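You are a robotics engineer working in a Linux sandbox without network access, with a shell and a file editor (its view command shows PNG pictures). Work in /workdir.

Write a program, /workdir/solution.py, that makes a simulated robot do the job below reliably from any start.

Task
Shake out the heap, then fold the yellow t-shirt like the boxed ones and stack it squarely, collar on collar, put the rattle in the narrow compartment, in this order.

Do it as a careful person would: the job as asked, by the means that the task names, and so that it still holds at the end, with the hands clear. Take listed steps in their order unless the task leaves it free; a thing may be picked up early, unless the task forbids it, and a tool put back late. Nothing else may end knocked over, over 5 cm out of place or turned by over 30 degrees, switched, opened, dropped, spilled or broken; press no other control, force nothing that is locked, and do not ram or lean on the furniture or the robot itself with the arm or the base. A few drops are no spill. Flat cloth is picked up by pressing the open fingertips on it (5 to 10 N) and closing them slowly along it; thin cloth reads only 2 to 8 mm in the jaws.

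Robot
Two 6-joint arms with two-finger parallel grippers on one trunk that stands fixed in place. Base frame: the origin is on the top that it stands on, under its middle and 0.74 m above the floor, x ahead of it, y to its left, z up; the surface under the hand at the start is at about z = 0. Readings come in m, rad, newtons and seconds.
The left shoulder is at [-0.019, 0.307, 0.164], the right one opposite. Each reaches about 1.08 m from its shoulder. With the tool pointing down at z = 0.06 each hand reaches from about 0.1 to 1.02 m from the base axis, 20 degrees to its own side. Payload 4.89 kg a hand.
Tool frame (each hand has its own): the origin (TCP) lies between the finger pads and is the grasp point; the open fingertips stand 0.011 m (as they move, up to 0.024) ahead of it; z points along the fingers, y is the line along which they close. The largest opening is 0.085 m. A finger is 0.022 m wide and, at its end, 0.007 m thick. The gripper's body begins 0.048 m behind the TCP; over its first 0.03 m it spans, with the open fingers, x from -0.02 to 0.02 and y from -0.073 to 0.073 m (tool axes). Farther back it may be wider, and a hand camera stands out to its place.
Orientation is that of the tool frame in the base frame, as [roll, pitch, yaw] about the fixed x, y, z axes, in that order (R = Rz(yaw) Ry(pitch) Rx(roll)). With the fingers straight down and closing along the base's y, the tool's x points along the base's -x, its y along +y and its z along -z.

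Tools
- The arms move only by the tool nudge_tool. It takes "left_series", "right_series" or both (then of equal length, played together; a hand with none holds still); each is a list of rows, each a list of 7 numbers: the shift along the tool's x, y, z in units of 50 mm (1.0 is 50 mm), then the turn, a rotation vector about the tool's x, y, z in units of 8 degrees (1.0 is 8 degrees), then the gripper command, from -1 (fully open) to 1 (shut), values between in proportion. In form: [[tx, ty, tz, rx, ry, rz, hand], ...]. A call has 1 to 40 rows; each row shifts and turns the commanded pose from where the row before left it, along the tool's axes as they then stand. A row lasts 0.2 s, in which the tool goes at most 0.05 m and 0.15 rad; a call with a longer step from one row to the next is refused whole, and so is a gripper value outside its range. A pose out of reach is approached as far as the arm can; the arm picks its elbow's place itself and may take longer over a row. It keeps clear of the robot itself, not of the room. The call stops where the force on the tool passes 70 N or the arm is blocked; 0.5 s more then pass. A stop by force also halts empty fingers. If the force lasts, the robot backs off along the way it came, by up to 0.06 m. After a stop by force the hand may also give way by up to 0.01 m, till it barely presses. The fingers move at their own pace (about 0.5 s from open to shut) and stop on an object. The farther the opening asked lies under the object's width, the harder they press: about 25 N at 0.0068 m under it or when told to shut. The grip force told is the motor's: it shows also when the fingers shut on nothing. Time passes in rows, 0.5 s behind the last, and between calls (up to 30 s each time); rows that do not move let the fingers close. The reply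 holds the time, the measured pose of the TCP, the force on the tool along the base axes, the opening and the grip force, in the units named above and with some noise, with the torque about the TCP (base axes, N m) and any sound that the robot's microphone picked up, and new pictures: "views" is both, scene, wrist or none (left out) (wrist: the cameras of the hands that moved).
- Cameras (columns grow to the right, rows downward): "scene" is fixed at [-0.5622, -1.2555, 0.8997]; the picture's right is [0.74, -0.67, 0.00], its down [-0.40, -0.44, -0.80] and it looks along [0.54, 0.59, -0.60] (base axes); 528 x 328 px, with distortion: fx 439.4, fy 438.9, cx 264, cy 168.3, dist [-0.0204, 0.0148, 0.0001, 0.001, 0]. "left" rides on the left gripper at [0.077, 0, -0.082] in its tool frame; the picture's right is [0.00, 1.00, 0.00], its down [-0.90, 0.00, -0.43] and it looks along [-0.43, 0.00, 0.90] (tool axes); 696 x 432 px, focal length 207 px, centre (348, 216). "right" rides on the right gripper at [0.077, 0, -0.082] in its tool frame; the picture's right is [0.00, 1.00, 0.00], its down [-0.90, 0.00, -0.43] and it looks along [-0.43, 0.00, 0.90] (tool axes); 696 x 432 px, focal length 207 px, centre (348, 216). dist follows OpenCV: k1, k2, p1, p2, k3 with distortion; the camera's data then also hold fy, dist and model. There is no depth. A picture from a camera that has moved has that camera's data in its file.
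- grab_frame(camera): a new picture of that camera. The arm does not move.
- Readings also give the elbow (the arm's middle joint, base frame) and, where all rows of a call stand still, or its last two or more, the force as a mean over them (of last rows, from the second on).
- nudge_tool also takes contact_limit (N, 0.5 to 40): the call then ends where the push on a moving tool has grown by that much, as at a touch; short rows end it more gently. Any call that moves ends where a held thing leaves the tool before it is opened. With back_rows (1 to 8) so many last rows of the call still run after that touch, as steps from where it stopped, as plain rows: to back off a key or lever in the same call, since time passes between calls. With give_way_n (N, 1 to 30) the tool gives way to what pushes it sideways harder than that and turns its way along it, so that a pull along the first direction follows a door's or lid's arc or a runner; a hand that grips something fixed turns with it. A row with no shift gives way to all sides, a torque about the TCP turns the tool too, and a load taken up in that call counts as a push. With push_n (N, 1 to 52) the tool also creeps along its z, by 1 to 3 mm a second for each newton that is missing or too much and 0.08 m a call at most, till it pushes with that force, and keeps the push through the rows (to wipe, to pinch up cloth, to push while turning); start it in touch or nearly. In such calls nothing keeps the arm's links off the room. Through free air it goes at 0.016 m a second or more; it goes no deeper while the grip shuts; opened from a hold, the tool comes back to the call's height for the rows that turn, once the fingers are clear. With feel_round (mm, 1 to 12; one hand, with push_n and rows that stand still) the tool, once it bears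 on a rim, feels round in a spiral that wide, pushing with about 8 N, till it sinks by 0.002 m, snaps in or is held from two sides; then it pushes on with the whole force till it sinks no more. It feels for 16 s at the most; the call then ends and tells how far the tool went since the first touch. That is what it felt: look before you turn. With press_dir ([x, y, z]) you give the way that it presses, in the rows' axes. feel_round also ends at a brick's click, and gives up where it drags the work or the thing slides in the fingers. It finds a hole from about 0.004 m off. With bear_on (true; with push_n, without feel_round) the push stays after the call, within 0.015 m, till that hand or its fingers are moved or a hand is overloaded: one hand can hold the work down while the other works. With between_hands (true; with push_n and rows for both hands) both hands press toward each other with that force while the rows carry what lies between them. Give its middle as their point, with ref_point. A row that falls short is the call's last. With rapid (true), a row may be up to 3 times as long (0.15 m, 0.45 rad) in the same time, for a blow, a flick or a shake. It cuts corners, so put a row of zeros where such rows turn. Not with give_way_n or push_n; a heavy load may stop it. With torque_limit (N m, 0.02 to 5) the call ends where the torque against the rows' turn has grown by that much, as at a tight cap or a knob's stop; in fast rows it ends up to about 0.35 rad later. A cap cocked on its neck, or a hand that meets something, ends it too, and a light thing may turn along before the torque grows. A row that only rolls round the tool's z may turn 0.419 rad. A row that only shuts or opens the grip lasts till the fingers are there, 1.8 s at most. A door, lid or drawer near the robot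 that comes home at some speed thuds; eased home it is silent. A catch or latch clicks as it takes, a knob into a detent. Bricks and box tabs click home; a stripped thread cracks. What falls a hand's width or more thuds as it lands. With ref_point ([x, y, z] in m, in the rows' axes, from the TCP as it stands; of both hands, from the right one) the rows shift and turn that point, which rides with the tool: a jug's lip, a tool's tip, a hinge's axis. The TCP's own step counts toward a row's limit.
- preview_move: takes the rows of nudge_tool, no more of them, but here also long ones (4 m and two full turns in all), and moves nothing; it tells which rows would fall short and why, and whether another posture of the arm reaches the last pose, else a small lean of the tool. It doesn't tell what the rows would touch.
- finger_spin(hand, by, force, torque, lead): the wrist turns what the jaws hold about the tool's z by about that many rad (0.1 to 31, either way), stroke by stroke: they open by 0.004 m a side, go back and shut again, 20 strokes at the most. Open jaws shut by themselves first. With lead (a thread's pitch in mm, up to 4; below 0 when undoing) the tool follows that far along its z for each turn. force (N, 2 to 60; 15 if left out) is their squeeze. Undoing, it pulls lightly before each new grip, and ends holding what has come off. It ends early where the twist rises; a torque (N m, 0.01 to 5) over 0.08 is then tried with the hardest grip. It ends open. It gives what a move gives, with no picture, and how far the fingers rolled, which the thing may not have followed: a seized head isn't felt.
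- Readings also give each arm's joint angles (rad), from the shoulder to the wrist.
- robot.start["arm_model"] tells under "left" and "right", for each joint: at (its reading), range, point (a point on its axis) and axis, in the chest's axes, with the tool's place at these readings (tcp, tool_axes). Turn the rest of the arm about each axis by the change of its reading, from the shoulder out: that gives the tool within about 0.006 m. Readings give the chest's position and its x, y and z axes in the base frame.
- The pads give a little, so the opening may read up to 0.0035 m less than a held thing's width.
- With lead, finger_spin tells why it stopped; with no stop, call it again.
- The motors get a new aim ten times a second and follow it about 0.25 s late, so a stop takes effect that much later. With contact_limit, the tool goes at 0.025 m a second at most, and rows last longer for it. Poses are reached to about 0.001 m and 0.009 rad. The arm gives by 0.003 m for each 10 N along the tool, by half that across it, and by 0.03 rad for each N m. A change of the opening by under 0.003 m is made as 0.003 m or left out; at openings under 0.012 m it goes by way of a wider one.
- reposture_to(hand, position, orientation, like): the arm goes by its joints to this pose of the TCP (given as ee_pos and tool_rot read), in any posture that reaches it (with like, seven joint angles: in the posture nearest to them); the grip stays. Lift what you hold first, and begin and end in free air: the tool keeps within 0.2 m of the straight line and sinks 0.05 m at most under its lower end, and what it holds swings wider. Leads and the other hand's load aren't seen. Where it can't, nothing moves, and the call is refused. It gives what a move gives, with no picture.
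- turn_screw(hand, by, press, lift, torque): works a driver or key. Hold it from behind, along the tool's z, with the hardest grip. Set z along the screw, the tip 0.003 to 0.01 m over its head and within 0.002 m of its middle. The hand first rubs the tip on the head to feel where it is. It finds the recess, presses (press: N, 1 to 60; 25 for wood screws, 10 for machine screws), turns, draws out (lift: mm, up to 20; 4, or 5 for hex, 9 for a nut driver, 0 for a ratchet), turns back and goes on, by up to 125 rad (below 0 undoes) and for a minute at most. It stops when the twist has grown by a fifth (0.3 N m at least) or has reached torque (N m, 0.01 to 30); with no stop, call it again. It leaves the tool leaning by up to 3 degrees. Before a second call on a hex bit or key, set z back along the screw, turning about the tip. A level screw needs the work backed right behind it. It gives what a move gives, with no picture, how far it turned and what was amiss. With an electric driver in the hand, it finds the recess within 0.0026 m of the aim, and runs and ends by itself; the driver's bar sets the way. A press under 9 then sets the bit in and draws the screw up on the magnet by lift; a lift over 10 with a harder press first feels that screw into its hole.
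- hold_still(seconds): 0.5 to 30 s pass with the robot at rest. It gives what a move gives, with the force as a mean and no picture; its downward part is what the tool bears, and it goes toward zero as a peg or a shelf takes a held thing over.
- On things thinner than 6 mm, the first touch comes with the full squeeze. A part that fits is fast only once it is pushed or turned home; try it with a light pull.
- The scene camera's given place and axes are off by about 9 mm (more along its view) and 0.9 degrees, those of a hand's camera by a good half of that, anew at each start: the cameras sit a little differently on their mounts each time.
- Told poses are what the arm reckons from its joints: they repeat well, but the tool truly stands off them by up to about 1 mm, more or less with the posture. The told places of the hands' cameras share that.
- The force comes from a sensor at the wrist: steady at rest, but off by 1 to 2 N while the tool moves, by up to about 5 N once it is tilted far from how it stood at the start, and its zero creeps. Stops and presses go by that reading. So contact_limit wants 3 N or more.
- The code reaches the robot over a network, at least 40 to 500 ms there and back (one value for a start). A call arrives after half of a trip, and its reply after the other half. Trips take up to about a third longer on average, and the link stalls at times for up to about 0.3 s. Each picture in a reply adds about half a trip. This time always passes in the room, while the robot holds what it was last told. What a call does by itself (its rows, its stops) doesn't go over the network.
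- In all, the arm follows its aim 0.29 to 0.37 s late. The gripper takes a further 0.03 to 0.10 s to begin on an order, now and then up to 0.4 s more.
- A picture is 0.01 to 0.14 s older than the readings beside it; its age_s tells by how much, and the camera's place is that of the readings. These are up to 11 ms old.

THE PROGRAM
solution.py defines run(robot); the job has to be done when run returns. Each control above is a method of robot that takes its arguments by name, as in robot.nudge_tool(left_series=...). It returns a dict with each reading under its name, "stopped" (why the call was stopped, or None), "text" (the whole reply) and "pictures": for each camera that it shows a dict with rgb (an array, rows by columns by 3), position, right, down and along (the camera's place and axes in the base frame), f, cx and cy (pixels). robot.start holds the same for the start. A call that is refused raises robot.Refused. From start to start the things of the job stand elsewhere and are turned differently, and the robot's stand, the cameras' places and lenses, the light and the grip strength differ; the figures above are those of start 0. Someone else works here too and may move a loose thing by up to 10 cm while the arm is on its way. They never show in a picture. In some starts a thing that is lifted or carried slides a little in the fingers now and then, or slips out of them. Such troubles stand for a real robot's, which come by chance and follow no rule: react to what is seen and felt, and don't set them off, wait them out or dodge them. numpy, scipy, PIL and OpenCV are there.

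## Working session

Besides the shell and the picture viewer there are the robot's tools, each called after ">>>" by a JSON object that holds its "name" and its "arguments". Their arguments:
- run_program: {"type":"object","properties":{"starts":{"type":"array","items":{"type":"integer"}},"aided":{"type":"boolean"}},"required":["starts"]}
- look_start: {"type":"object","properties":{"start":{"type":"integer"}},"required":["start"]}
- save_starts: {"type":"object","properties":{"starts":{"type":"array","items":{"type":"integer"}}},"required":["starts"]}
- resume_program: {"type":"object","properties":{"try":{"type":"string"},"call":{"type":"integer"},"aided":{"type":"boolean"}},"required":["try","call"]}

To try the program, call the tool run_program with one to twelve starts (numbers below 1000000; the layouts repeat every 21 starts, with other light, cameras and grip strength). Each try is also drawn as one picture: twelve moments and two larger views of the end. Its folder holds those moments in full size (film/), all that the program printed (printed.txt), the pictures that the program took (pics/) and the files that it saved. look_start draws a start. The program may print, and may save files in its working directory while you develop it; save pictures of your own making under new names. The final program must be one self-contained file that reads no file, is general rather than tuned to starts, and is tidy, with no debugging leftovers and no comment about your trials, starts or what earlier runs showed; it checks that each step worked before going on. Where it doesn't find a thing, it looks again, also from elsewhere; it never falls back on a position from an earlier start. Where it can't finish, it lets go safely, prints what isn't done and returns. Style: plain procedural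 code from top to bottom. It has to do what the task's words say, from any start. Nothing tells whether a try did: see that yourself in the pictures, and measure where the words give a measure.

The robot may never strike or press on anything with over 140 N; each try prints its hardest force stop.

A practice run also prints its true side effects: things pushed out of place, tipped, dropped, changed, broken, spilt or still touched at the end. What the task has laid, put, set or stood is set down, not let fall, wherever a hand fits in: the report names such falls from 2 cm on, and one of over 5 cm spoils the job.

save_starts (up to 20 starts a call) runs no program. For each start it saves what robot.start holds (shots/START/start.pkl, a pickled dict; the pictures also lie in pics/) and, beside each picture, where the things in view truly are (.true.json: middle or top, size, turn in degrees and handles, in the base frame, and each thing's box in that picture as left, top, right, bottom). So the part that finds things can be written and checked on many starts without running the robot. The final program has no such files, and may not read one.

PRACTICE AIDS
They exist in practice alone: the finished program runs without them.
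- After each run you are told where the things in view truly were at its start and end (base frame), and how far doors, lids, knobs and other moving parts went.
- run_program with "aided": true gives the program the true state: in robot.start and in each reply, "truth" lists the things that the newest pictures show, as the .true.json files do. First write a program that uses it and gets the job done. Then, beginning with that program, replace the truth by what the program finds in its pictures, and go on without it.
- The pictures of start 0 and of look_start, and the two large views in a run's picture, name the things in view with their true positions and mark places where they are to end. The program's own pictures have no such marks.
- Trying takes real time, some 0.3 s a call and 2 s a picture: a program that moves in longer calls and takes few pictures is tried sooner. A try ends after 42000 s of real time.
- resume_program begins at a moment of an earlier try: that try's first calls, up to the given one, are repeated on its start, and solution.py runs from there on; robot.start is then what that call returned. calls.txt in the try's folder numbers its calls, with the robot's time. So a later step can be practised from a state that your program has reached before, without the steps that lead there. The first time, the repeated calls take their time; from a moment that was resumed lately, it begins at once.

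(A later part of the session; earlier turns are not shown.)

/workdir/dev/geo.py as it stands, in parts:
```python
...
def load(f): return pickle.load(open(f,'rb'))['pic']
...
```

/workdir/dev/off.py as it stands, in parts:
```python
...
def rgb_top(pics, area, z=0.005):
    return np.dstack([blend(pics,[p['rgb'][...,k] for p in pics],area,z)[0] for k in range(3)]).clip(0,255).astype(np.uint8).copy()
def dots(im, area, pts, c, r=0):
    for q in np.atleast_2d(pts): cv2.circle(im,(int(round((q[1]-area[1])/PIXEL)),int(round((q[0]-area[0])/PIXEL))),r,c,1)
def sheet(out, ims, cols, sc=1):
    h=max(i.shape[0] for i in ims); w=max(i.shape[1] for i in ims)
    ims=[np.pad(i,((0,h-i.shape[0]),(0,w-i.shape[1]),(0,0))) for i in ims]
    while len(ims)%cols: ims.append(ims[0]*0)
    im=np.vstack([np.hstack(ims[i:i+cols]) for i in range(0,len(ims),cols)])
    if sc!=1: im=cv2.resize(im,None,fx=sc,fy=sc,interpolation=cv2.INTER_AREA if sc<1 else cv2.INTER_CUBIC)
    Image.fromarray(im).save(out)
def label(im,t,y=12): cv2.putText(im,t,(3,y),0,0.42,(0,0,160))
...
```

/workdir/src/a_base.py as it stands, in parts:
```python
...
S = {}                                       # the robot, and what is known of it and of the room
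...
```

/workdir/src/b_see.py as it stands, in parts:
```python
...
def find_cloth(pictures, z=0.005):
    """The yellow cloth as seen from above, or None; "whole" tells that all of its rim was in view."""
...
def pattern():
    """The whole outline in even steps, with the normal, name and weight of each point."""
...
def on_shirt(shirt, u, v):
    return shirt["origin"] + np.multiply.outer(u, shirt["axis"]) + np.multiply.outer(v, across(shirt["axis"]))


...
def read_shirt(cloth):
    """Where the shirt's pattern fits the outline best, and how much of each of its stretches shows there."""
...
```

```bash
cd /workdir; cat > dev/show.py <<'E'
# show.py out cols scale files... : views from above with outline, pattern and truth
exec(open('/workdir/dev/off.py').read())
out,cols,sc=sys.argv[1],int(sys.argv[2]),float(sys.argv[3]); ims=[]
for f in sys.argv[4:]:
    d=pickle.load(open(f,'rb')); S['wall']=d['wall']
    if 'pic' in d: im=d['pic']['rgb'].copy(); label(im,f[5:]); ims.append(im); continue
    P=d['pictures']; z=d.get('z',0.045); c=find_cloth(P,z) if 'z' in d else None
    area=(0.14,-0.36,0.74,0.30)
    if c is None or c['inside'][:,1].mean()<-0.45 or c['size']<0.05 and os.environ.get('Z'):
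        m=c['inside'].mean(0) if c is not None else np.array([0.22,-0.72]); area=(m[0]-0.2,m[1]-0.22,m[0]+0.2,m[1]+0.22)
    im=rgb_top(P,area,z); t=''
    if c is not None and not os.environ.get('RAW'):
        sh=read_shirt(c); t='%.2f %s a=%.3f'%(sh['score'],'F' if sh['front_up'] else '',c['size'])
        if sh['score']>0.8: dots(im,area,on_shirt(sh,*pattern()[0].T)[::2],(0,0,255))
        dots(im,area,c['outline'][::2],(255,0,0))
    for th in d.get('truth') or []:
        if th['name'].startswith('yellow'):
            for q,col in zip(th['own_corners']+[th['neck']],[(0,0,255),(0,160,255),(255,0,0),(255,0,255),(0,200,0)]): dots(im,area,q[:2],col,3)
    if im.shape[0]<300: im=cv2.resize(im,None,fx=1.5,fy=1.5,interpolation=cv2.INTER_CUBIC)
    label(im,f[5:-4]+' '+t); ims.append(im)
sheet(out,ims,cols,sc)
E
ls runs/008_start0; cut -c1-200 runs/008_start2/log.txt; python dev/show.py v/a.png 4 1 runs/008_start[012]/p00[4-9]_cloth.pkl runs/008_start[012]/p01*_cloth.pkl
```

```text
calls.txt
film
film.png
log.txt
p001_pile.pkl
p002_cloth.pkl
p003_cloth.pkl
p004_cloth.pkl
p005_cloth.pkl
p006_scene.pkl
p007_cloth.pkl
p008_scene.pkl
p009_cloth.pkl
pics
printed.txt
solution.py
start 2
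  1 move 10 rows t=2.7 dt=2.7 real 7 l [0.43  0.27  0.313] w=0.0853 F=[-0.3, -0.2, 0.0] r [ 0.46  -0.62   0.314] w=0.0853 F=[-0.1, 0.5, -0.2] 
wall 0.7404999999999999
  4 move  8 rows t=5.2 dt=2.5 real 7 l [0.42  0.36  0.224] w=0.0853 F=[0.6, -0.6, -0.2] r [ 0.318 -0.8    0.273] w=0.0853 F=[0.4, 0.4, 1.4] 
  6 move  5 rows t=7.0 dt=1.8 real 5 l [0.42  0.36  0.224] w=0.0853 F=[0.2, -0.7, 0.2] r [ 0.317 -0.68   0.272] w=0.0853 F=[-0.3, -0.8, 1.7] 
  p001 pile {'origin': array([ 0.346, -0.688]), 'axis': array([-1.   ,  0.012]), 'length': np.float64(0.21331228365713015), 'width': np.float64(0.17520664929884222), 'top': np.float64(0.03700000000000
  p002 cloth size 0.0305 whole True print 0 {'centre': [0.553, -0.654, 0.028], 'corners': [[0.462, -0.575, 0.013], [0.537, -0.765, 0.011], [0.67, -0.703, 0.007], [0.558, -0.554, 0.038]], 'top_z': 0.07
  8 move  8 rows t=9.9 dt=2.9 real 8 l [0.42  0.36  0.224] w=0.0853 F=[-0.2, -0.3, 0.5] r [ 0.581 -0.65   0.244] w=0.0853 F=[-1.0, -0.1, 0.6] 
  p003 cloth size 0.0297 whole True print 0 {'centre': [0.553, -0.654, 0.028], 'corners': [[0.462, -0.575, 0.013], [0.537, -0.765, 0.011], [0.67, -0.703, 0.007], [0.558, -0.554, 0.038]], 'top_z': 0.07
  plan room 0.035 cpu 0.0 {'right': array([  0.484,  -0.579,  -0.003, 131.606,   0.   ,   0.   ,   0.045])}  
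 10 move 23 rows t=15.4 dt=5.5 real 66 l [0.42  0.36  0.224] w=0.0853 F=[0.1, -0.2, -0.3] r [ 0.485 -0.579  0.024] w=0.0456 F=[-1.2, 1.7, 9.0] 
 11 move 29 rows t=21.9 dt=6.5 real 236 r [ 0.351 -0.29   0.485] w=0.0032 F=[-0.3, 0.0, -1.1] 
 12 move  8 rows t=24.2 dt=2.3 real 48 r [ 0.35  -0.29   0.483] w=0.0032 F=[0.1, 0.0, 0.3] 
 13 move 30 rows t=30.8 dt=6.6 real 183 r [ 0.42  -0.279  0.155] w=0.0448 F=[-0.3, 0.0, -0.9] 
 14 move 14 rows t=34.3 dt=3.5 real 12 l [0.429 0.1   0.315] w=0.0853 F=[-0.1, 0.0, -0.1] r [ 0.431 -0.179  0.313] w=0.0853 F=[-0.2, -0.4, 0.5] 
  p004 cloth size 0.0558 whole True print 0 {'centre': [0.368, -0.078, 0.013], 'corners': [[0.319, 0.109, 0.005], [0.375, -0.278, 0.012], [0.435, -0.28, 0.016], [0.388, 0.143, 0.005]], 'top_z': 0.044,
  plan room 0.022 cpu 0.0 {'left': array([   0.379,    0.119,   -0.003, -104.542,    0.   ,    0.   ,    0.045]), 'right': array([  0.413,  -0.266,  -0.003, 119.263,   0.   ,   0.   ,   0.045])} 0 -1
 17 move 10 rows t=38.2 dt=3.9 real 47 l [0.38  0.119 0.024] w=0.0423 F=[0.1, -0.4, 10.3] r [ 0.415 -0.266  0.024] w=0.0460 F=[-2.0, -0.2, 12.1] 
 18 move 14 rows t=41.7 dt=3.5 real 105 l [0.31  0.151 0.344] w=0.0036 F=[0.4, 0.0, -0.4] r [ 0.31  -0.232  0.343] w=0.0056 F=[0.1, 0.2, -0.9] 
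 19 move 16 rows t=44.0 dt=2.3 real 95 l [0.31  0.183 0.344] w=0.0036 F=[0.1, -1.7, -0.2] r [ 0.31  -0.263  0.344] w=0.0056 F=[-0.2, 1.3, -0.5] stopped in row 9 (left hand): the force on the tool chan
 20 move  9 rows t=46.5 dt=2.5 real 101 l [0.311 0.178 0.345] w=0.0036 F=[0.3, -2.2, 0.6] r [ 0.311 -0.257  0.345] w=0.0056 F=[0.2, 1.2, 0.2] 
 21 move 25 rows t=52.2 dt=5.7 real 149 l [0.298 0.176 0.154] w=0.0448 F=[0.4, -0.4, -0.2] r [ 0.3   -0.256  0.153] w=0.0452 F=[0.3, -0.2, -0.3] 
 22 move  7 rows t=54.3 dt=2.1 real 10 l [0.431 0.1   0.314] w=0.0848 F=[0.0, -0.3, 0.6] r [ 0.43  -0.179  0.314] w=0.0853 F=[-0.1, -0.2, -0.5] 
  p005 cloth size 0.0865 whole True print 0 {'centre': [0.394, -0.073, 0.006], 'corners': [[0.3, 0.18, 0.005], [0.305, -0.269, 0.031], [0.491, -0.235, 0.002], [0.575, 0.075, 0.006]], 'top_z': 0.042, '
   score 1.25 front False col 1.0/1.0 sho 1.0/0.9 sle 1.0/0.0 cuf 1.0/0.0 sid 0.8/0.0 hem 0.0/0.0
  plan room 0.026 cpu 0.1 {'left': array([  0.542,  -0.072,  -0.003, -37.178,   0.   ,   0.   ,   0.04 ]), 'right': array([  0.407,  -0.246,  -0.003, -37.178,   0.   ,   0.   ,   0.04 ])} -22 1.0
 25 move 23 rows t=61.1 dt=6.8 real 51 l [ 0.543 -0.072  0.025] w=0.0400 F=[-1.9, 1.0, 8.9] r [ 0.407 -0.245  0.025] w=0.0408 F=[-2.1, -0.3, 12.2] 
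 26 move 17 rows t=65.2 dt=4.1 real 116 l [0.309 0.05  0.423] w=0.0036 F=[0.4, 0.4, -0.7] r [ 0.309 -0.13   0.424] w=0.0040 F=[-0.3, -0.5, -0.4] 
 27 move  8 rows t=66.8 dt=1.6 real 42 l [0.31  0.065 0.424] w=0.0036 F=[0.3, -2.3, -0.6] r [ 0.311 -0.146  0.424] w=0.0040 F=[-0.7, 1.8, -0.6] stopped in row 5 (left hand): the force on the tool chan
 28 move  9 rows t=69.3 dt=2.5 real 59 l [0.311 0.059 0.424] w=0.0036 F=[0.3, -0.6, 0.0] r [ 0.31  -0.139  0.424] w=0.0040 F=[-0.5, 0.3, -0.2] 
  peek p006 {'centre': [0.292, -0.041, 0.261], 'corners': [[0.258, -0.178, 0.316], [0.319, -0.181, 0.288], [0.316, 0.116, 0.274], [0.246, 0.095, 0.04]], 'top_z': 0.421, 'own_corners': [[0.239, -0.15, 
 30 move 23 rows t=74.7 dt=5.4 real 113 l [0.644 0.059 0.155] w=0.0452 F=[-0.5, -0.4, 0.4] r [ 0.645 -0.14   0.154] w=0.0448 F=[-0.1, 0.0, -0.9] 
 31 move 14 rows t=78.2 dt=3.5 real 11 l [0.43  0.099 0.313] w=0.0853 F=[0.1, -0.1, 0.2] r [ 0.43  -0.18   0.314] w=0.0853 F=[0.1, 0.0, -0.2] 
  p007 cloth size 0.1229 whole True print 0 {'centre': [0.484, -0.048, 0.005], 'corners': [[0.249, 0.106, 0.005], [0.269, -0.192, 0.003], [0.602, -0.254, 0.016], [0.635, 0.093, 0.005]], 'top_z': 0.028
   score 1.17 front False col 1.0/1.0 sho 0.9/0.7 sle 0.0/0.7 cuf 0.0/0.0 sid 0.7/0.5 hem 1.0/0.7
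  plan room 0.035 cpu 1.1 {'left': array([ 0.613,  0.085, -0.003, 46.902,  0.   ,  0.   ,  0.04 ]), 'right': array([  0.619,  -0.164,  -0.003, -43.098,   0.   ,   0.   ,   0.04 ])} -22 1.0
 34 move 24 rows t=85.8 dt=7.6 real 39 l [0.614 0.086 0.025] w=0.0404 F=[-2.1, 0.3, 10.6] r [ 0.62  -0.164  0.025] w=0.0400 F=[-1.3, 0.5, 8.7] 
 35 move 17 rows t=89.9 dt=4.1 real 118 l [0.31  0.074 0.423] w=0.0048 F=[0.2, 0.1, 0.1] r [ 0.31  -0.156  0.423] w=0.0040 F=[0.0, -0.3, -0.5] 
 36 move  6 rows t=92.1 dt=2.2 real 59 l [0.31  0.104 0.424] w=0.0048 F=[0.0, -2.1, 0.0] r [ 0.31  -0.184  0.424] w=0.0040 F=[-0.2, 2.0, -0.5] stopped in row 6 (right hand): the force on the tool chan
 37 move  9 rows t=94.6 dt=2.5 real 72 l [0.31  0.098 0.425] w=0.0048 F=[0.1, -0.5, -0.5] r [ 0.31  -0.178  0.424] w=0.0040 F=[-0.2, 0.3, -0.2] 
  peek p008 {'centre': [0.292, -0.037, 0.283], 'corners': [[0.233, 0.106, 0.07], [0.301, -0.221, 0.348], [0.328, -0.213, 0.363], [0.322, 0.112, 0.402]], 'top_z': 0.42, 'own_corners': [[0.275, -0.171, 
 39 move 23 rows t=100.0 dt=5.4 real 128 l [0.645 0.096 0.154] w=0.0452 F=[0.3, -0.5, -0.6] r [ 0.644 -0.176  0.154] w=0.0452 F=[0.2, -0.2, -0.6] 
 40 move 20 rows t=104.6 dt=4.6 real 12 l [0.43  0.099 0.314] w=0.0853 F=[0.7, -0.3, 0.0] r [ 0.43  -0.18   0.314] w=0.0832 F=[0.3, 0.0, -0.7] 
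  p009 cloth size 0.1260 whole True print 0 {'centre': [0.505, -0.043, 0.004], 'corners': [[0.275, 0.117, 0.013], [0.289, -0.197, 0.003], [0.619, -0.261, 0.008], [0.662, 0.102, 0.003]], 'top_z': 0.024
   score 1.31 front False col 1.0/0.9 sho 1.0/1.0 sle 0.1/0.6 cuf 0.0/0.1 sid 0.9/1.0 hem 0.4/0.6Traceback (most recent call last):
  File "/workdir/dev/show.py", line 5, in <module>
    d=pickle.load(open(f,'rb')); S['wall']=d['wall']
                  ~~~~^^^^^^^^
FileNotFoundError: [Errno 2] No such file or directory: 'runs/008_start[012]/p01*_cloth.pkl'
```

```bash
cd /workdir && ls runs && ls runs/008_start0 && wc -l src/*.py dev/*.py && cat dev/e5.py
```

```text
002_start1
003_start0
004_start0
005_start0
005_start1
005_start2
005_start4
006_start0
006_start1
006_start10
006_start11
006_start2
006_start3
006_start4
006_start5
006_start6
006_start7
006_start8
006_start9
007_start0
007_start1
007_start2
007_start3
007_start4
007_start5
008_start0
008_start1
008_start2
008_start3
008_start4
008_start5
calls.txt
film
film.png
log.txt
p001_pile.pkl
p002_cloth.pkl
p003_cloth.pkl
p004_cloth.pkl
p005_cloth.pkl
p006_scene.pkl
p007_cloth.pkl
p008_scene.pkl
p009_cloth.pkl
pics
printed.txt
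solution.py
  287 src/a_base.py
  301 src/b_see.py
  330 src/c_do.py
  271 dev/base.py
   55 dev/dry.py
   13 dev/e1.py
   16 dev/e2.py
   22 dev/e3.py
   92 dev/e4.py
   39 dev/e5.py
   28 dev/fake.py
    5 dev/geo.py
   49 dev/hooks.py
   21 dev/kin.py
   91 dev/lib0.py
   27 dev/off.py
   14 dev/ov.py
   17 dev/sheet.py
   21 dev/show.py
   14 dev/ws.py
 1713 total
_move = move
def move(path, **o):
    r = _move(path, **o)
    if o.get("rapid") and D.get("watch"): peek("scene")
    return r
def run(robot):
    global SHOULDER, PICK, DRAG_YAW, FOLD_TILTS
    begin(Spy(robot)); v = start_no(); print("start", v)
    SH = [(0.125, 0, 0.04), (0.125, 90, 0.035), (0.11, 0, 0.04), (0.125, 0, 0.04), (0.125, 90, 0.035), (0.11, 0, 0.04)][v]
    SH2 = [(0.17, 0, 0.04), (0.125, 0, 0.04), (0.125, 45, 0.04), (0.15, -25, 0.04), (0.17, 90, 0.035), (0.17, 0, 0.04)][v]
    PICK = [(0, 0.05), (35, 0.055)][v % 2]
    if v >= 3: DRAG_YAW = 160
    try:
        pictures = look_from(OVER_SIDES); S["wall"] = find_wall(pictures[0]) - 0.003; print("wall", S["wall"])
        pile = see_pile()
        cloth = see_cloth(look_at(find_cloth(pictures)["inside"].mean(0)))
        shake_by_one_end(cloth)
        cloth = see_cloth()
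        shake_by_far_ends(cloth)
        D["watch"] = 1
        for k in range(3):
            cloth = see_cloth(); shirt = read_shirt(cloth); print("  ", shows(shirt))
            s = shirt["shows"]
            if k and min(min(s[n]) for n in ("collar", "shoulder", "hem")) > 0.5 and not shirt["front_up"] and (k == 2 or min(s["sleeve"]) > 0.7): break
            if k == 2: return
            if shirt["score"] < 0.85: shake_by_far_ends(cloth); continue
            SHOULDER = (SH, SH2)[k]
            shake_by_shoulders(cloth, shirt)
        for side in (1, -1):
            fold_side(cloth, shirt, side, pile["width"] / 2 + 0.002)
            cloth = see_cloth(); shirt = follow_shirt(cloth, shirt)
        fold_hem(cloth, shirt, pile["length"] + 0.006)
        cloth = see_cloth(look_at(on_shirt(shirt, 0.115, 0.0)), 0.012); pack = rectangle(cloth, shirt["axis"]); print("pack", pack)
        stack(pack, pile)
        c = on_shirt(pile, 0.115, 0.0)
        see_cloth(look_from({"right": at(c + (0.09, 0), 0.22, 0, (-20, 0), WIDE)}), 0.06)
        peek("scene")
    except Exception:
        print(traceback.format_exc())
```

```bash
cd /workdir && cat src/a_base.py
```

```text
"""Shake out the yellow t-shirt, fold it like the boxed ones, stack it on them, then put the rattle away.

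A hand's pose is (x, y, z of the shut fingertips, yaw, lean toward x, lean toward y, opening): metres and degrees.
At yaw 0 the fingers close along y and the camera is on the robot's side.
"""
import cv2
import numpy as np
from scipy.ndimage import gaussian_filter1d
from scipy.optimize import least_squares
from scipy.spatial import cKDTree
from scipy.spatial.transform import Rotation

HANDS = ("left", "right")
SIDE = {"left": 1, "right": -1}
JOINTS = [0, 1, 3, 4, 5, 6]
UPRIGHT = np.diag([-1.0, 1.0, -1.0])
TIP = 0.024                                  # the shut fingertips stand this far ahead of the TCP
WIDE = 0.085                                 # the largest opening
MIDDLE = -0.04                               # y of the stretch of table that both hands reach well
SIDE_WALL, SHELF_DEPTH, SHELF_HEIGHT = 0.58, 0.235, 0.675
PIXEL = 0.0015                               # grain of the views from above
S = {}                                       # the robot, and what is known of it and of the room


class Trouble(Exception):
    """A step did not go as planned."""


# ---------------------------------------------------------------- geometry

def unit(v):
    return np.asarray(v, float) / (np.linalg.norm(v) + 1e-12)


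def heading(v):
    return float(np.degrees(np.arctan2(v[1], v[0])))


def along(degrees):
    return np.array([np.cos(np.radians(degrees)), np.sin(np.radians(degrees))])


def across(v):
    return np.array([-v[1], v[0]])


def wrap(angle, period=360.0):
    return (angle + period / 2) % period - period / 2


def turn(vector):
    return cv2.Rodrigues(np.asarray(vector, float))[0]


def turn_vector(matrix):
    return cv2.Rodrigues(matrix)[0].ravel()


def leaning(lean):
    return turn(np.radians([lean[1], -lean[0], 0]))


def tool_frame(pose):
    """The TCP and the tool's axes at a pose."""
    axes = leaning(pose[4:6]) @ turn([0, 0, np.radians(pose[3])]) @ UPRIGHT
    return pose[:3] - TIP * axes[:, 2], axes


def attitude(axes, near):
    """The yaw, within half a turn of a given one, and the lean that give these axes of the tool."""
    lean = unit(axes[:2, 2]) * np.degrees(np.arccos(np.clip(-axes[2, 2], -1, 1)))
    return near + wrap(heading((leaning(lean).T @ axes @ UPRIGHT)[:, 0]) - near), lean


def at(xy=None, z=None, yaw=None, lean=None, grip=None, pace=0.047):
    """A waypoint: what is left out stays as it is; pace is the longest step of a row on the way to it."""
    point = np.full(8, np.nan)
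    for where, value in ((slice(0, 2), xy), (2, z), (3, yaw), (slice(4, 6), lean), (6, grip), (7, pace)):
        if value is not None:
            point[where] = value
    return point


def chain(*stages):
    """Joins stages, each {hand: waypoints}, into one path; a hand with fewer waypoints waits."""
    path = {hand: [] for hand in HANDS if any(hand in stage for stage in stages)}
    for stage in stages:
        length = max(len(points) for points in stage.values())
        for hand in path:
            points = list(stage.get(hand, []))
            path[hand] += points + [at()] * (length - len(points))
    return path


def row_poses(path, spin=8.0):
    """The pose of each hand after every row of a path."""
    path = chain(path)
    now = {hand: S["pose"][hand] for hand in path}
    rows = {hand: [] for hand in path}
    for points in zip(*path.values()):
        goal, count = {}, 1
        for hand, point in zip(path, points):
            goal[hand] = np.where(np.isnan(point[:7]), now[hand], point[:7])
            change = goal[hand] - now[hand]
            tilt = np.linalg.norm(change[4:6])
            shift = np.linalg.norm(change[:3]) + TIP * np.radians(tilt)
            count = max(count, int(np.ceil(max(shift / point[7], np.hypot(change[3], tilt) / spin) - 1e-6)))
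        for hand in path:
            rows[hand] += [now[hand] + (goal[hand] - now[hand]) * (i + 1) / count for i in range(count)]
        now = goal
    return rows


# ---------------------------------------------------------------- the arms and the room they need

def arm_at(hand, angles):
    """The joints' points and axes, the TCP and the tool's axes at these joint angles."""
    model = S["model"][hand]
    rotation, shift, points, axes = np.eye(3), S["chest"], [], []
    for j in JOINTS:
        points.append(rotation @ model["point"][j] + shift)
        axes.append(unit(rotation @ model["axis"][j]))
        step = turn(axes[-1] * (angles[j] - model["at"][j]))
        rotation, shift = step @ rotation, step @ (shift - points[-1]) + points[-1]
    return np.array(points), np.array(axes), rotation @ model["tcp"] + shift, rotation @ np.array(model["tool_axes"]).T


def angles_for(hand, angles, pose):
    """The joint angles for a pose, found from nearby ones; None if it is out of reach."""
    angles, (goal, goal_axes) = angles.copy(), tool_frame(pose)
    low, high = np.array(S["model"][hand]["range"])[JOINTS].T
    for _ in range(25):
        points, axes, tcp, tool = arm_at(hand, angles)
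        error = np.r_[goal - tcp, turn_vector(goal_axes @ tool.T)]
        if np.abs(error).max() < 1e-3:
            return angles if np.all((angles[JOINTS] > low + 0.03) & (angles[JOINTS] < high - 0.03)) else None
        jacobian = np.vstack([np.cross(axes, tcp - points).T, axes.T])
        step = jacobian.T @ np.linalg.solve(jacobian @ jacobian.T + 1e-5 * np.eye(6), error)
        angles[JOINTS] += step * min(1, 0.4 / np.abs(step).max())
    return None


def arm_balls(hand, angles):
    """The arm's links as balls (x, y, z, radius): six for the foot and upper arm, and last, six for the hand."""
    joint, _, tcp, tool = arm_at(hand, angles)
    offset, wrist = unit(joint[4] - joint[3]), unit(joint[5] - joint[4])
    elbow = joint[2] + offset * ((joint[3] - joint[2]) @ offset)
    balls = [(np.r_[joint[0][:2], 0.10], 0.08), (np.r_[joint[0][:2], 0.16], 0.08), (joint[1], 0.085)]
    balls += [(joint[1] + (joint[2] - joint[1]) * part, 0.06) for part in (0.25, 0.5, 0.75)]
    balls += [(joint[2], 0.08), (elbow, 0.065), (joint[3] - offset * 0.015, 0.055),
              ((joint[3] + joint[4]) / 2, 0.045), (joint[4] - wrist * 0.015, 0.055)]
    balls += [(elbow + (joint[3] - elbow) * part, 0.048) for part in (0.2, 0.4, 0.6, 0.8)]
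    balls += [(tcp + tool @ place, radius) for place, radius in (
        ((0, 0, -0.255), 0.055), ((0, 0, -0.19), 0.045), ((0, 0, -0.13), 0.045),
        ((0.085, 0, -0.10), 0.028), ((0, 0.04, -0.07), 0.031), ((0, -0.04, -0.07), 0.031))]
    return np.array([(*centre, radius) for centre, radius in balls])


def gap_between(these, those):
    return float((np.linalg.norm(these[:, None, :3] - those[:, :3], axis=2) - these[:, None, 3] - those[:, 3]).min())


def room_gap(balls):
    """How far the balls keep from the walls, the shelf, the table and the robot's post."""
    x, y, z, radius = balls.T
    shelf = np.hypot(np.maximum(S["wall"] - SHELF_DEPTH - x, 0), np.maximum(SHELF_HEIGHT - z, 0))
    post = np.hypot(x + 0.3 * np.maximum(z - 0.1, 0), y) - 0.025
    bracket = np.linalg.norm(np.maximum(np.abs(balls[:, :3] - (0.01, 0, 0.08)) - (0.07, 0.03, 0.015), 0), axis=1)
    return float((np.min([S["wall"] - x, SIDE_WALL - y, shelf, post, bracket, z + 0.015], axis=0) - radius).min())


def clearance(path):
    """The least room that a path leaves around the arms; negative if it can't be followed."""
    rows, angles = row_poses(path), dict(S["angles"])
    balls = {hand: arm_balls(hand, angles[hand]) for hand in HANDS}
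    least = 1.0
    for i in range(len(next(iter(rows.values()))))[::-2][::-1]:
        for hand in rows:
            angles[hand] = angles_for(hand, angles[hand], rows[hand][i])
            if angles[hand] is None:
                return -1.0
            balls[hand] = arm_balls(hand, angles[hand])
            least = min(least, room_gap(balls[hand]), gap_between(balls[hand][:6], balls[hand][-6:]) - 0.01)
        least = min(least, gap_between(balls["left"], balls["right"]) - 0.01)
        if least < 0:
            break
    return least


# ---------------------------------------------------------------- moving

def note(reply):
    for hand in HANDS:
        S["tool"][hand] = (np.array(reply[hand + "_ee_pos"], float),
                           Rotation.from_euler("xyz", reply[hand + "_tool_rot"]).as_matrix())
        S["angles"][hand] = np.array(reply[hand + "_joint angles"], float)
        S["force"][hand] = np.array(reply[hand + "_force"], float)
        S["width"][hand] = reply[hand + "_width"]


def measured_pose(hand):
    (tcp, axes), asked = S["tool"][hand], S["pose"][hand]
    yaw, lean = attitude(axes, asked[3])
    return np.r_[tcp + TIP * axes[:, 2], yaw, lean, asked[6]]


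def begin(robot):
    S.update(robot=robot, model=robot.start["arm_model"], chest=np.array(robot.start["chest position"], float),
             tool={}, angles={}, force={}, width={}, pose={}, marks={hand: [] for hand in HANDS}, wall=0.68)
    note(robot.start)
    for hand in HANDS:
        S["pose"][hand] = np.r_[np.zeros(6), S["width"][hand]]
        S["pose"][hand] = measured_pose(hand)


def series(hand, poses):
    """Rows for nudge_tool. A hand that presses on something stands off the pose it was last told."""
    place, axes = tool_frame(S["pose"][hand]) if np.linalg.norm(S["force"][hand]) > 2.5 else S["tool"][hand]
    rows = []
    for pose in poses:
        next_place, next_axes = tool_frame(pose)
        rows.append(np.r_[axes.T @ (next_place - place) / 0.05, turn_vector(axes.T @ next_axes) / np.radians(8),
                          np.clip(1 - 2 * pose[6] / WIDE, -1, 1)].tolist())
        place, axes = next_place, next_axes
    return rows


def move(path, **options):
    """Follows a path. Tells whether it ended early at a touch that was asked for; any other stop is Trouble."""
    rows = row_poses(path, 22.0 if options.get("rapid") else 7.8)
    for first in range(0, len(next(iter(rows.values()))), 40):
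        part = {hand: poses[first:first + 40] for hand, poses in rows.items()}
        try:
            reply = S["robot"].nudge_tool(views="none", **options,
                                          **{hand + "_series": series(hand, part[hand]) for hand in part})
        except S["robot"].Refused as refusal:
            raise Trouble("a move was refused: %s" % refusal)
        note(reply)
        astray = False
        for hand in part:
            S["pose"][hand] = part[hand][-1]
            astray |= np.linalg.norm(measured_pose(hand)[:3] - S["pose"][hand][:3]) > 0.02
        if reply["stopped"] or astray:
            S["pose"].update({hand: measured_pose(hand) for hand in part})
            if "contact_limit" in options and reply["stopped"]:
                return True
            raise Trouble("a move ended early: %s" % (reply["stopped"] or "it fell short"))
    return False


REST = {"left": at((0.42, 0.36), 0.20, -10, (0, 0), WIDE), "right": at((0.42, -0.44), 0.20, 10, (0, 0), WIDE)}


def routes(goals):
    """Ways through free air to the goals, the shortest first; a hand without a goal goes to rest."""
    goals = {**REST, **goals}
    up = {hand: [at(z=np.clip(S["pose"][hand][2], 0.13, 0.33))] for hand in HANDS}
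    over = {hand: [np.r_[goal[:2], np.clip(goal[2], 0.13, 0.33), goal[3:]]] for hand, goal in goals.items()}
    down = {hand: [goal] for hand, goal in goals.items()}
    yield chain(up, over, down)
    for first, second in (HANDS, HANDS[::-1]):
        yield chain(up, {first: over[first]}, {second: over[second]}, down)
    out = {hand: [at((max(S["pose"][hand][0], 0.36), S["pose"][hand][1]))] for hand in HANDS}
    inward = {hand: [at((max(goal[0], 0.36), goal[1]), over[hand][0][2], goal[3])] for hand, goal in goals.items()}
    yield chain(up, out, inward, over, down)
    yield chain(up, out, {hand: [REST[hand]] for hand in HANDS}, inward, over, down)


def route(goals, then=None):
    """A clear way to the goals that also leaves the path behind it clear, with the room it leaves; or None."""
    best = None
    for way in routes(goals):
        room = clearance(chain(way, then) if then else way)
        if room > 0.002 and (best is None or room > best[1]):
            best = (way, room)
        if room > 0.012:
            break
    return best


def travel(goals):
    found = route(goals)
    if found is None:
        raise Trouble("no clear way for the hands")
    move(found[0])
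```

```bash
cd /workdir && cat src/b_see.py
```

```text
# ---------------------------------------------------------------- pictures

def project(picture, points):
    ray = np.asarray(points, float) - picture["position"]
    depth = np.maximum(ray @ picture["along"], 1e-3)
    return np.stack([picture["cx"] + picture["f"] * (ray @ picture["right"]) / depth,
                     picture["cy"] + picture["f"] * (ray @ picture["down"]) / depth], -1)


def remounted(picture, error):
    """The picture with its camera shifted and turned by an error of the mount, given in the camera's axes."""
    axes = np.array([picture["right"], picture["down"], picture["along"]], float)
    right, down, ahead = turn(error[3:]).T @ axes
    return {**picture, "position": picture["position"] + error[:3] @ axes, "right": right, "down": down, "along": ahead}


def expected_marks(picture, hand):
    """Where the open fingers should show: the columns of their inner corners, then the rows of their tips."""
    tcp, axes = S["tool"][hand]
    corners = np.array([(x, side * WIDE / 2, 0.010) for x in (-0.011, 0.009) for side in (-1, 1)])
    pixels = project(picture, tcp + corners @ axes.T)
    return np.r_[pixels[:2, 0], pixels[2:, 1]]


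def finger_marks(rgb, expected):
    """Where the open fingers do show, or None if they don't stand out."""
    marks = np.zeros(4)
    for i, inward in enumerate((1, -1)):
        column, row = int(expected[i]) - 55, int(expected[i + 2]) - 45
        patch = rgb[row:row + 105, column:column + 110].max(2).astype(np.float32)[:, ::inward]
        patch = cv2.resize(patch, None, fx=4, fy=4, interpolation=cv2.INTER_LINEAR)
        dark, light = np.percentile(patch, 3), np.median(patch[:, -100:])
        finger = largest_part(patch < dark + 0.4 * (light - dark))
        if light < 1.6 * dark or not finger.any():
            return None
        top = np.flatnonzero(finger.any(1))[0]
        inner = np.flatnonzero(finger[top:top + 140].any(0))[-1] + 1
        marks[i], marks[i + 2] = column + 55 + inward * (inner / 4 - 55), row + top / 4
    return marks if abs(marks[2] - marks[3]) < 4 and np.abs(marks - expected).max() < 32 else None


def take_picture(hand):
    """A picture from an open hand. The fingers in it tell how the camera truly sits on its mount."""
    picture = dict(S["robot"].grab_frame(camera=hand)["pictures"][hand])
    marks = finger_marks(picture["rgb"], expected_marks(picture, hand))
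    if marks is not None:
        S["marks"][hand].append(marks)
    if S["marks"][hand]:
        seen, spread = np.median(S["marks"][hand], axis=0), np.repeat([0.004, 0.006], 3)
        error = least_squares(lambda e: np.r_[2 * (expected_marks(remounted(picture, e * spread), hand) - seen), e],
                              np.zeros(6), diff_step=1e-3).x
        picture = remounted(picture, error * spread)
    left, right, _, tip = expected_marks(picture, hand)
    row, column = np.indices(picture["rgb"].shape[:2])
    outside = np.maximum(np.maximum(left - column, column - right) - 25, 0)
    free = (row < tip - 5 + 0.55 * outside) | ((column > left + 5) & (column < right - 5) & (row < tip + 85))
    free = cv2.distanceTransform(np.pad(free, 1).astype(np.uint8), cv2.DIST_L2, 3)[1:-1, 1:-1]
    picture.update(free=np.clip((free - 1) / 15, 0, 1), cx=picture["cx"] - 0.5, cy=picture["cy"] - 0.5)
    return picture


def look_from(poses):
    travel(poses)
    return [take_picture(hand) for hand in poses]


def from_above(picture, image, area, z):
    """An image as it would show from straight above on the level z: rows run along x, columns along y."""
    x, y = np.meshgrid(np.arange(area[0], area[2], PIXEL), np.arange(area[1], area[3], PIXEL), indexing="ij")
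    pixels = project(picture, np.stack([x, y, np.full_like(x, z)], -1)).clip(-10, 5000).astype(np.float32)
    return cv2.remap(image.astype(np.float32), pixels[..., 0], pixels[..., 1], cv2.INTER_LINEAR)


def blend(pictures, images, area, z):
    """One view from above out of several; the camera that stands nearest over a place counts most."""
    total, weights = 0, 0
    x, y = np.meshgrid(np.arange(area[0], area[2], PIXEL), np.arange(area[1], area[3], PIXEL), indexing="ij")
    for picture, image in zip(pictures, images):
        off = np.hypot(x - picture["position"][0], y - picture["position"][1])
        weight = from_above(picture, picture["free"], area, z) * np.exp(-np.minimum(off, 0.8) / 0.04)
        total, weights = total + from_above(picture, image, area, z) * weight, weights + weight
    return total / (weights + 1e-20), weights > 1e-12


def log_colours(picture, blur=0.7):
    return np.moveaxis(np.log(cv2.GaussianBlur(picture["rgb"].astype(np.float32), (0, 0), blur) + 6), 2, 0)


def largest_part(mask):
    count, labels, stats, _ = cv2.connectedComponentsWithStats(mask.astype(np.uint8))
    return labels == 1 + stats[1:, 4].argmax() if count > 1 else np.zeros(mask.shape, bool)


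def opened(mask, size):
    return cv2.morphologyEx(mask.astype(np.uint8), cv2.MORPH_OPEN, np.ones((size, size), np.uint8)) > 0


def places(mask, area):
    return np.argwhere(mask) * PIXEL + area[:2]


def resample(points, step=0.003):
    """Even steps round a closed line, counterclockwise, and the outward normal at each."""
    if np.sum(points[:, 0] * np.roll(points[:, 1], -1) - points[:, 1] * np.roll(points[:, 0], -1)) < 0:
        points = points[::-1]
    closed = np.vstack([points, points[:1]])
    length = np.r_[0, np.cumsum(np.linalg.norm(np.diff(closed, axis=0), axis=1))]
    points = np.stack([np.interp(np.arange(0, length[-1], step), length, closed[:, k]) for k in (0, 1)], 1)
    tangent = np.roll(points, -1, 0) - np.roll(points, 1, 0)
    return points, np.c_[tangent[:, 1], -tangent[:, 0]] / (np.linalg.norm(tangent, axis=1, keepdims=True) + 1e-9)


def shape_of(mask, area):
    """The largest patch of a mask, holes filled: its mask, the points inside it, its outline and normals."""
    contours = cv2.findContours(largest_part(mask).astype(np.uint8), cv2.RETR_EXTERNAL, cv2.CHAIN_APPROX_NONE)[0]
    if not contours or len(contours[0]) < 20:
        return None
    filled = cv2.drawContours(np.zeros(mask.shape, np.uint8), contours, 0, 1, -1) > 0
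    line, normals = resample(gaussian_filter1d(contours[0][:, 0, ::-1] * PIXEL + area[:2], 1.2, axis=0, mode="wrap"))
    return {"mask": filled, "area": area, "inside": places(filled, area)[::7], "size": filled.sum() * PIXEL ** 2,
            "outline": line + normals * PIXEL / 2, "normals": normals}


def covers(shape, points):
    index = np.round((np.asarray(points) - shape["area"][:2]) / PIXEL).astype(int)
    index = np.clip(index, 0, np.array(shape["mask"].shape) - 1)
    return shape["mask"][index[..., 0], index[..., 1]]


def find_wall(picture):
    """The x at which the table meets the wall ahead: the sharpest straight drop in the wood's colour."""
    area = (0.58, -0.40, 0.86, 0.40)
    red, green, blue = log_colours(picture)
    warmth = from_above(picture, red - blue + 0.5 * green, area, 0.0)
    seen = from_above(picture, picture["free"], area, 0.0) > 0.5
    drop = np.ma.masked_array(warmth[:-4] - warmth[4:], ~(seen[:-4] & seen[4:]))
    drop = np.where(drop.count(1) > 60, np.ma.median(drop, axis=1).filled(0), 0)
    sharp = drop - gaussian_filter1d(drop, 8)
    return area[0] + (sharp.argmax() + 2) * PIXEL if sharp.max() > 0.02 else None


def yellowness(picture):
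    """About 0 on the table and 1 on the yellow cloth, whatever the light and the camera's cast."""
    red, green, blue = log_colours(picture)
    lit = (red > np.log(45)) & (picture["free"] > 0)
    tint = 2 * green - red - blue
    tint = tint - np.percentile(tint[lit & (red > np.median(red[lit]))], 35)
    core = largest_part(opened((tint > 0.35) & lit & (red > green), 3))
    return np.where(lit, tint / (np.median(tint[core]) if core.sum() > 100 else 0.5), 0).clip(-1, 1.2)


def find_cloth(pictures, z=0.005):
    """The yellow cloth as seen from above, or None; "whole" tells that all of its rim was in view."""
    area = (-0.10, -1.0, S["wall"] - 0.004, 0.56)
    yellow, seen = blend(pictures, [yellowness(picture) for picture in pictures], area, z)
    cloth = shape_of(opened(yellow > 0.55, 3), area)
    if cloth is None or cloth["size"] < 0.008:
        return None
    cloth["whole"] = seen[cv2.dilate(cloth["mask"].astype(np.uint8), np.ones((7, 7), np.uint8)) > 0].all()
    colours = [log_colours(picture) for picture in pictures]
    redness = blend(pictures, [red - green for red, green, _ in colours], area, z)[0]
    inner = opened(cv2.erode(cloth["mask"].astype(np.uint8), np.ones((7, 7), np.uint8)), 3)
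    cloth["print"] = places(opened(inner & (redness > np.median(redness[cloth["mask"]]) + 0.2), 2), area)
    return cloth


# ---------------------------------------------------------------- reading the shirt

# Half of a flat t-shirt's outline: u runs from the collar to the hem, v to the side; with each stretch's name and weight.
PATTERN = [(0.012, 0.0, "collar", 3), (0.009, 0.030, "collar", 3), (0.0, 0.050, "collar", 3),
           (0.011, 0.058, "shoulder", 2), (0.044, 0.133, "sleeve", 1.5), (0.075, 0.190, "sleeve", 1.5),
           (0.120, 0.245, "cuff", 1.5), (0.196, 0.187, "cuff", 1.5), (0.176, 0.153, "side", 0.7),
           (0.430, 0.154, "hem", 0.7), (0.430, 0.0, "hem", 0.7)]
LENGTH, HALF_WIDTH = PATTERN[-2][:2]


def pattern():
    """The whole outline in even steps, with the normal, name and weight of each point."""
    half = np.array([corner[:2] for corner in PATTERN])
    points, normals = resample(np.vstack([half, half[-2:0:-1] * (1, -1)]))
    fine = np.vstack([np.linspace(a, b, 50, endpoint=False) for a, b in zip(half, half[1:])])
    stretch = cKDTree(fine).query(np.c_[points[:, 0], np.abs(points[:, 1])])[1] // 50
    return points, normals, np.array([PATTERN[i][2] for i in stretch]), np.array([PATTERN[i][3] for i in stretch])


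def on_shirt(shirt, u, v):
    return shirt["origin"] + np.multiply.outer(u, shirt["axis"]) + np.multiply.outer(v, across(shirt["axis"]))


def in_shirt(shirt, points):
    return (np.asarray(points) - shirt["origin"]) @ np.c_[shirt["axis"], across(shirt["axis"])]


def settle_pattern(cloth, tree, shirt, points, normals, weights):
    """Slides the pattern onto the stretches of the outline near it; tells how well each of its points matches."""
    for reach in (0.010, 0.008, 0.006, 0.005, 0.005, 0.004, 0.004, 0.004):
        here = on_shirt(shirt, *points.T)
        facing = on_shirt(shirt, *normals.T) - shirt["origin"]
        distance, nearest = tree.query(np.c_[here, 0.012 * facing])
        normal = cloth["normals"][nearest]
        gap = np.sum((cloth["outline"][nearest] - here) * normal, 1)
        weight = np.sqrt(weights) * np.exp(-0.25 * (distance / (reach + 0.003)) ** 2)
        centre = np.average(here, axis=0, weights=weight + 1e-9)
        arms = np.c_[normal, np.sum(across((here - centre).T).T * normal, 1)] * weight[:, None]
        step = np.linalg.solve(arms.T @ arms + np.diag([0.3, 0.3, 0.003]), arms.T @ (gap * weight))
        swing = turn([0, 0, step[2]])[:2, :2]
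        shirt = {"origin": centre + step[:2] + swing @ (shirt["origin"] - centre), "axis": swing @ shirt["axis"]}
    return shirt, np.exp(-0.5 * (distance / 0.008) ** 4)


def read_shirt(cloth):
    """Where the shirt's pattern fits the outline best, and how much of each of its stretches shows there."""
    points, normals, names, weights = pattern()
    rim, rim_normals = cloth["outline"], cloth["normals"]
    low, guesses = rim.min(0) - 0.5, []
    for angle in range(0, 360, 4):
        axes = np.array([along(angle), across(along(angle))])
        i, j = np.nonzero(normals @ axes @ rim_normals.T > 0.96)
        cell = ((rim[j] - (points @ axes)[i] - low) / 0.006).astype(int).clip(0, 299)
        votes = np.bincount(cell @ (300, 1), weights[i], 90000).reshape(300, 300)
        votes = cv2.GaussianBlur(votes, (0, 0), 0.9)
        peak = np.unravel_index(votes.argmax(), votes.shape)
        guesses.append((votes[peak], {"origin": low + (np.array(peak) + 0.5) * 0.006, "axis": axes[0]}))
    tree, best = cKDTree(np.c_[rim, 0.012 * rim_normals]), None
    flat = cv2.fillPoly(np.zeros((300, 300), np.uint8), [np.int32((points[:, ::-1] + 0.5) / 0.004)], 1)
    flat = cv2.dilate(flat, np.ones((5, 5), np.uint8))
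    for _, guess in sorted(guesses, key=lambda pair: -pair[0])[:24]:
        shirt, match = settle_pattern(cloth, tree, guess, points, normals, weights)
        cell = ((in_shirt(shirt, cloth["inside"]) + 0.5) / 0.004).astype(int).clip(0, 299)
        shirt["astray"] = cloth["size"] * np.mean(flat[cell[:, 0], cell[:, 1]] == 0)
        shirt["score"] = 0.003 * match @ weights - 20 * shirt["astray"]
        shirt["shows"] = {name: [match[(names == name) & (points[:, 1] * side > 0)].mean() for side in (-1, 1)]
                          for name in set(names)}
        if best is None or shirt["score"] > best["score"]:
            best = shirt
    best["front_up"] = len(cloth["print"]) * PIXEL ** 2 > 0.00005
    return best


def tip_of(cloth, point):
    """The place to pinch a tip of the outline, and the heading from it into the cloth."""
    distance = np.linalg.norm(cloth["inside"] - point, axis=1)
    place = cloth["inside"][distance < 0.037].mean(0)
    return place, heading(cloth["inside"][distance < 0.09].mean(0) - place)


def loose_ends(cloth):
    """The outline's tips, first those that stick out most and so have least of the cloth on them."""
    crowd = cKDTree(cloth["inside"]).query_ball_point(cloth["outline"], 0.045, return_length=True)
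    ends = []
    for point in cloth["outline"][np.argsort(crowd)]:
        if all(np.linalg.norm(point - end) > 0.06 for end in ends):
            ends.append(point)
    return ends[:6]


def far_ends(cloth):
    rim = cloth["outline"]
    apart = np.linalg.norm(rim[:, None] - rim[None], axis=2)
    return rim[list(np.unravel_index(apart.argmax(), apart.shape))]


def rectangle(shape, axis):
    """A folded shirt as a rectangle: origin in the middle of one end, axis about as given, length and width."""
    rim, normals = shape["outline"], shape["normals"]
    for _ in range(3):
        u, slopes = rim @ axis, []
        middle = np.abs(u - (u.min() + u.max()) / 2) < 0.36 * np.ptp(u)
        sides = [middle & (normals @ across(axis) * side > 0.8) for side in (-1, 1)]
        if min(side.sum() for side in sides) < 8:
            break
        slopes = [np.polyfit(u[side], rim[side] @ across(axis), 1)[0] for side in sides]
        axis = unit(axis + np.mean(slopes) * across(axis))
    u, v = rim @ axis, rim @ across(axis)
    low, high = [np.median(v[side]) for side in sides] if slopes else (v.min(), v.max())
    end = np.median(np.sort(u)[-int(0.6 * (high - low) / 0.003):])
    return {"origin": u.min() * axis + (low + high) / 2 * across(axis), "axis": axis,
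            "length": end - u.min(), "width": high - low}


def find_pile(pictures):
    """The top shirt in the box, as a rectangle whose origin is at the collar, with its height; or None."""
    area = (-0.10, -1.05, 0.60, -0.40)
    colours = [log_colours(picture) for picture in pictures]
    redness = [(red - green).clip(0, 0.9) * (red > np.log(35)) for red, green, _ in colours]
    rough = shape_of(opened(blend(pictures, redness, area, 0.045)[0] > 0.6, 5), area)
    if rough is None or rough["size"] < 0.02:
        return None
    area = (*(rough["outline"].min(0) - 0.03), *(rough["outline"].max(0) + 0.03))
    levels = np.arange(0.015, 0.09, 0.002)
    unlike = [np.std([from_above(*pair, area, z) > 0.55 for pair in zip(pictures, redness)], axis=0).sum() for z in levels]
    top = levels[np.argmin(gaussian_filter1d(unlike, 1))]
    shape = shape_of(opened(blend(pictures, redness, area, top)[0] > 0.5, 5), area)
    corners = cv2.boxPoints(cv2.minAreaRect(shape["outline"].astype(np.float32)))
    axis = unit(max(corners[1] - corners[0], corners[2] - corners[1], key=np.linalg.norm))
    u = shape["inside"] @ axis
    if np.sum(u < u.min() + 0.02) > np.sum(u > u.max() - 0.02):
        axis = -axis
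    return {**rectangle(shape, axis), "top": top}
```

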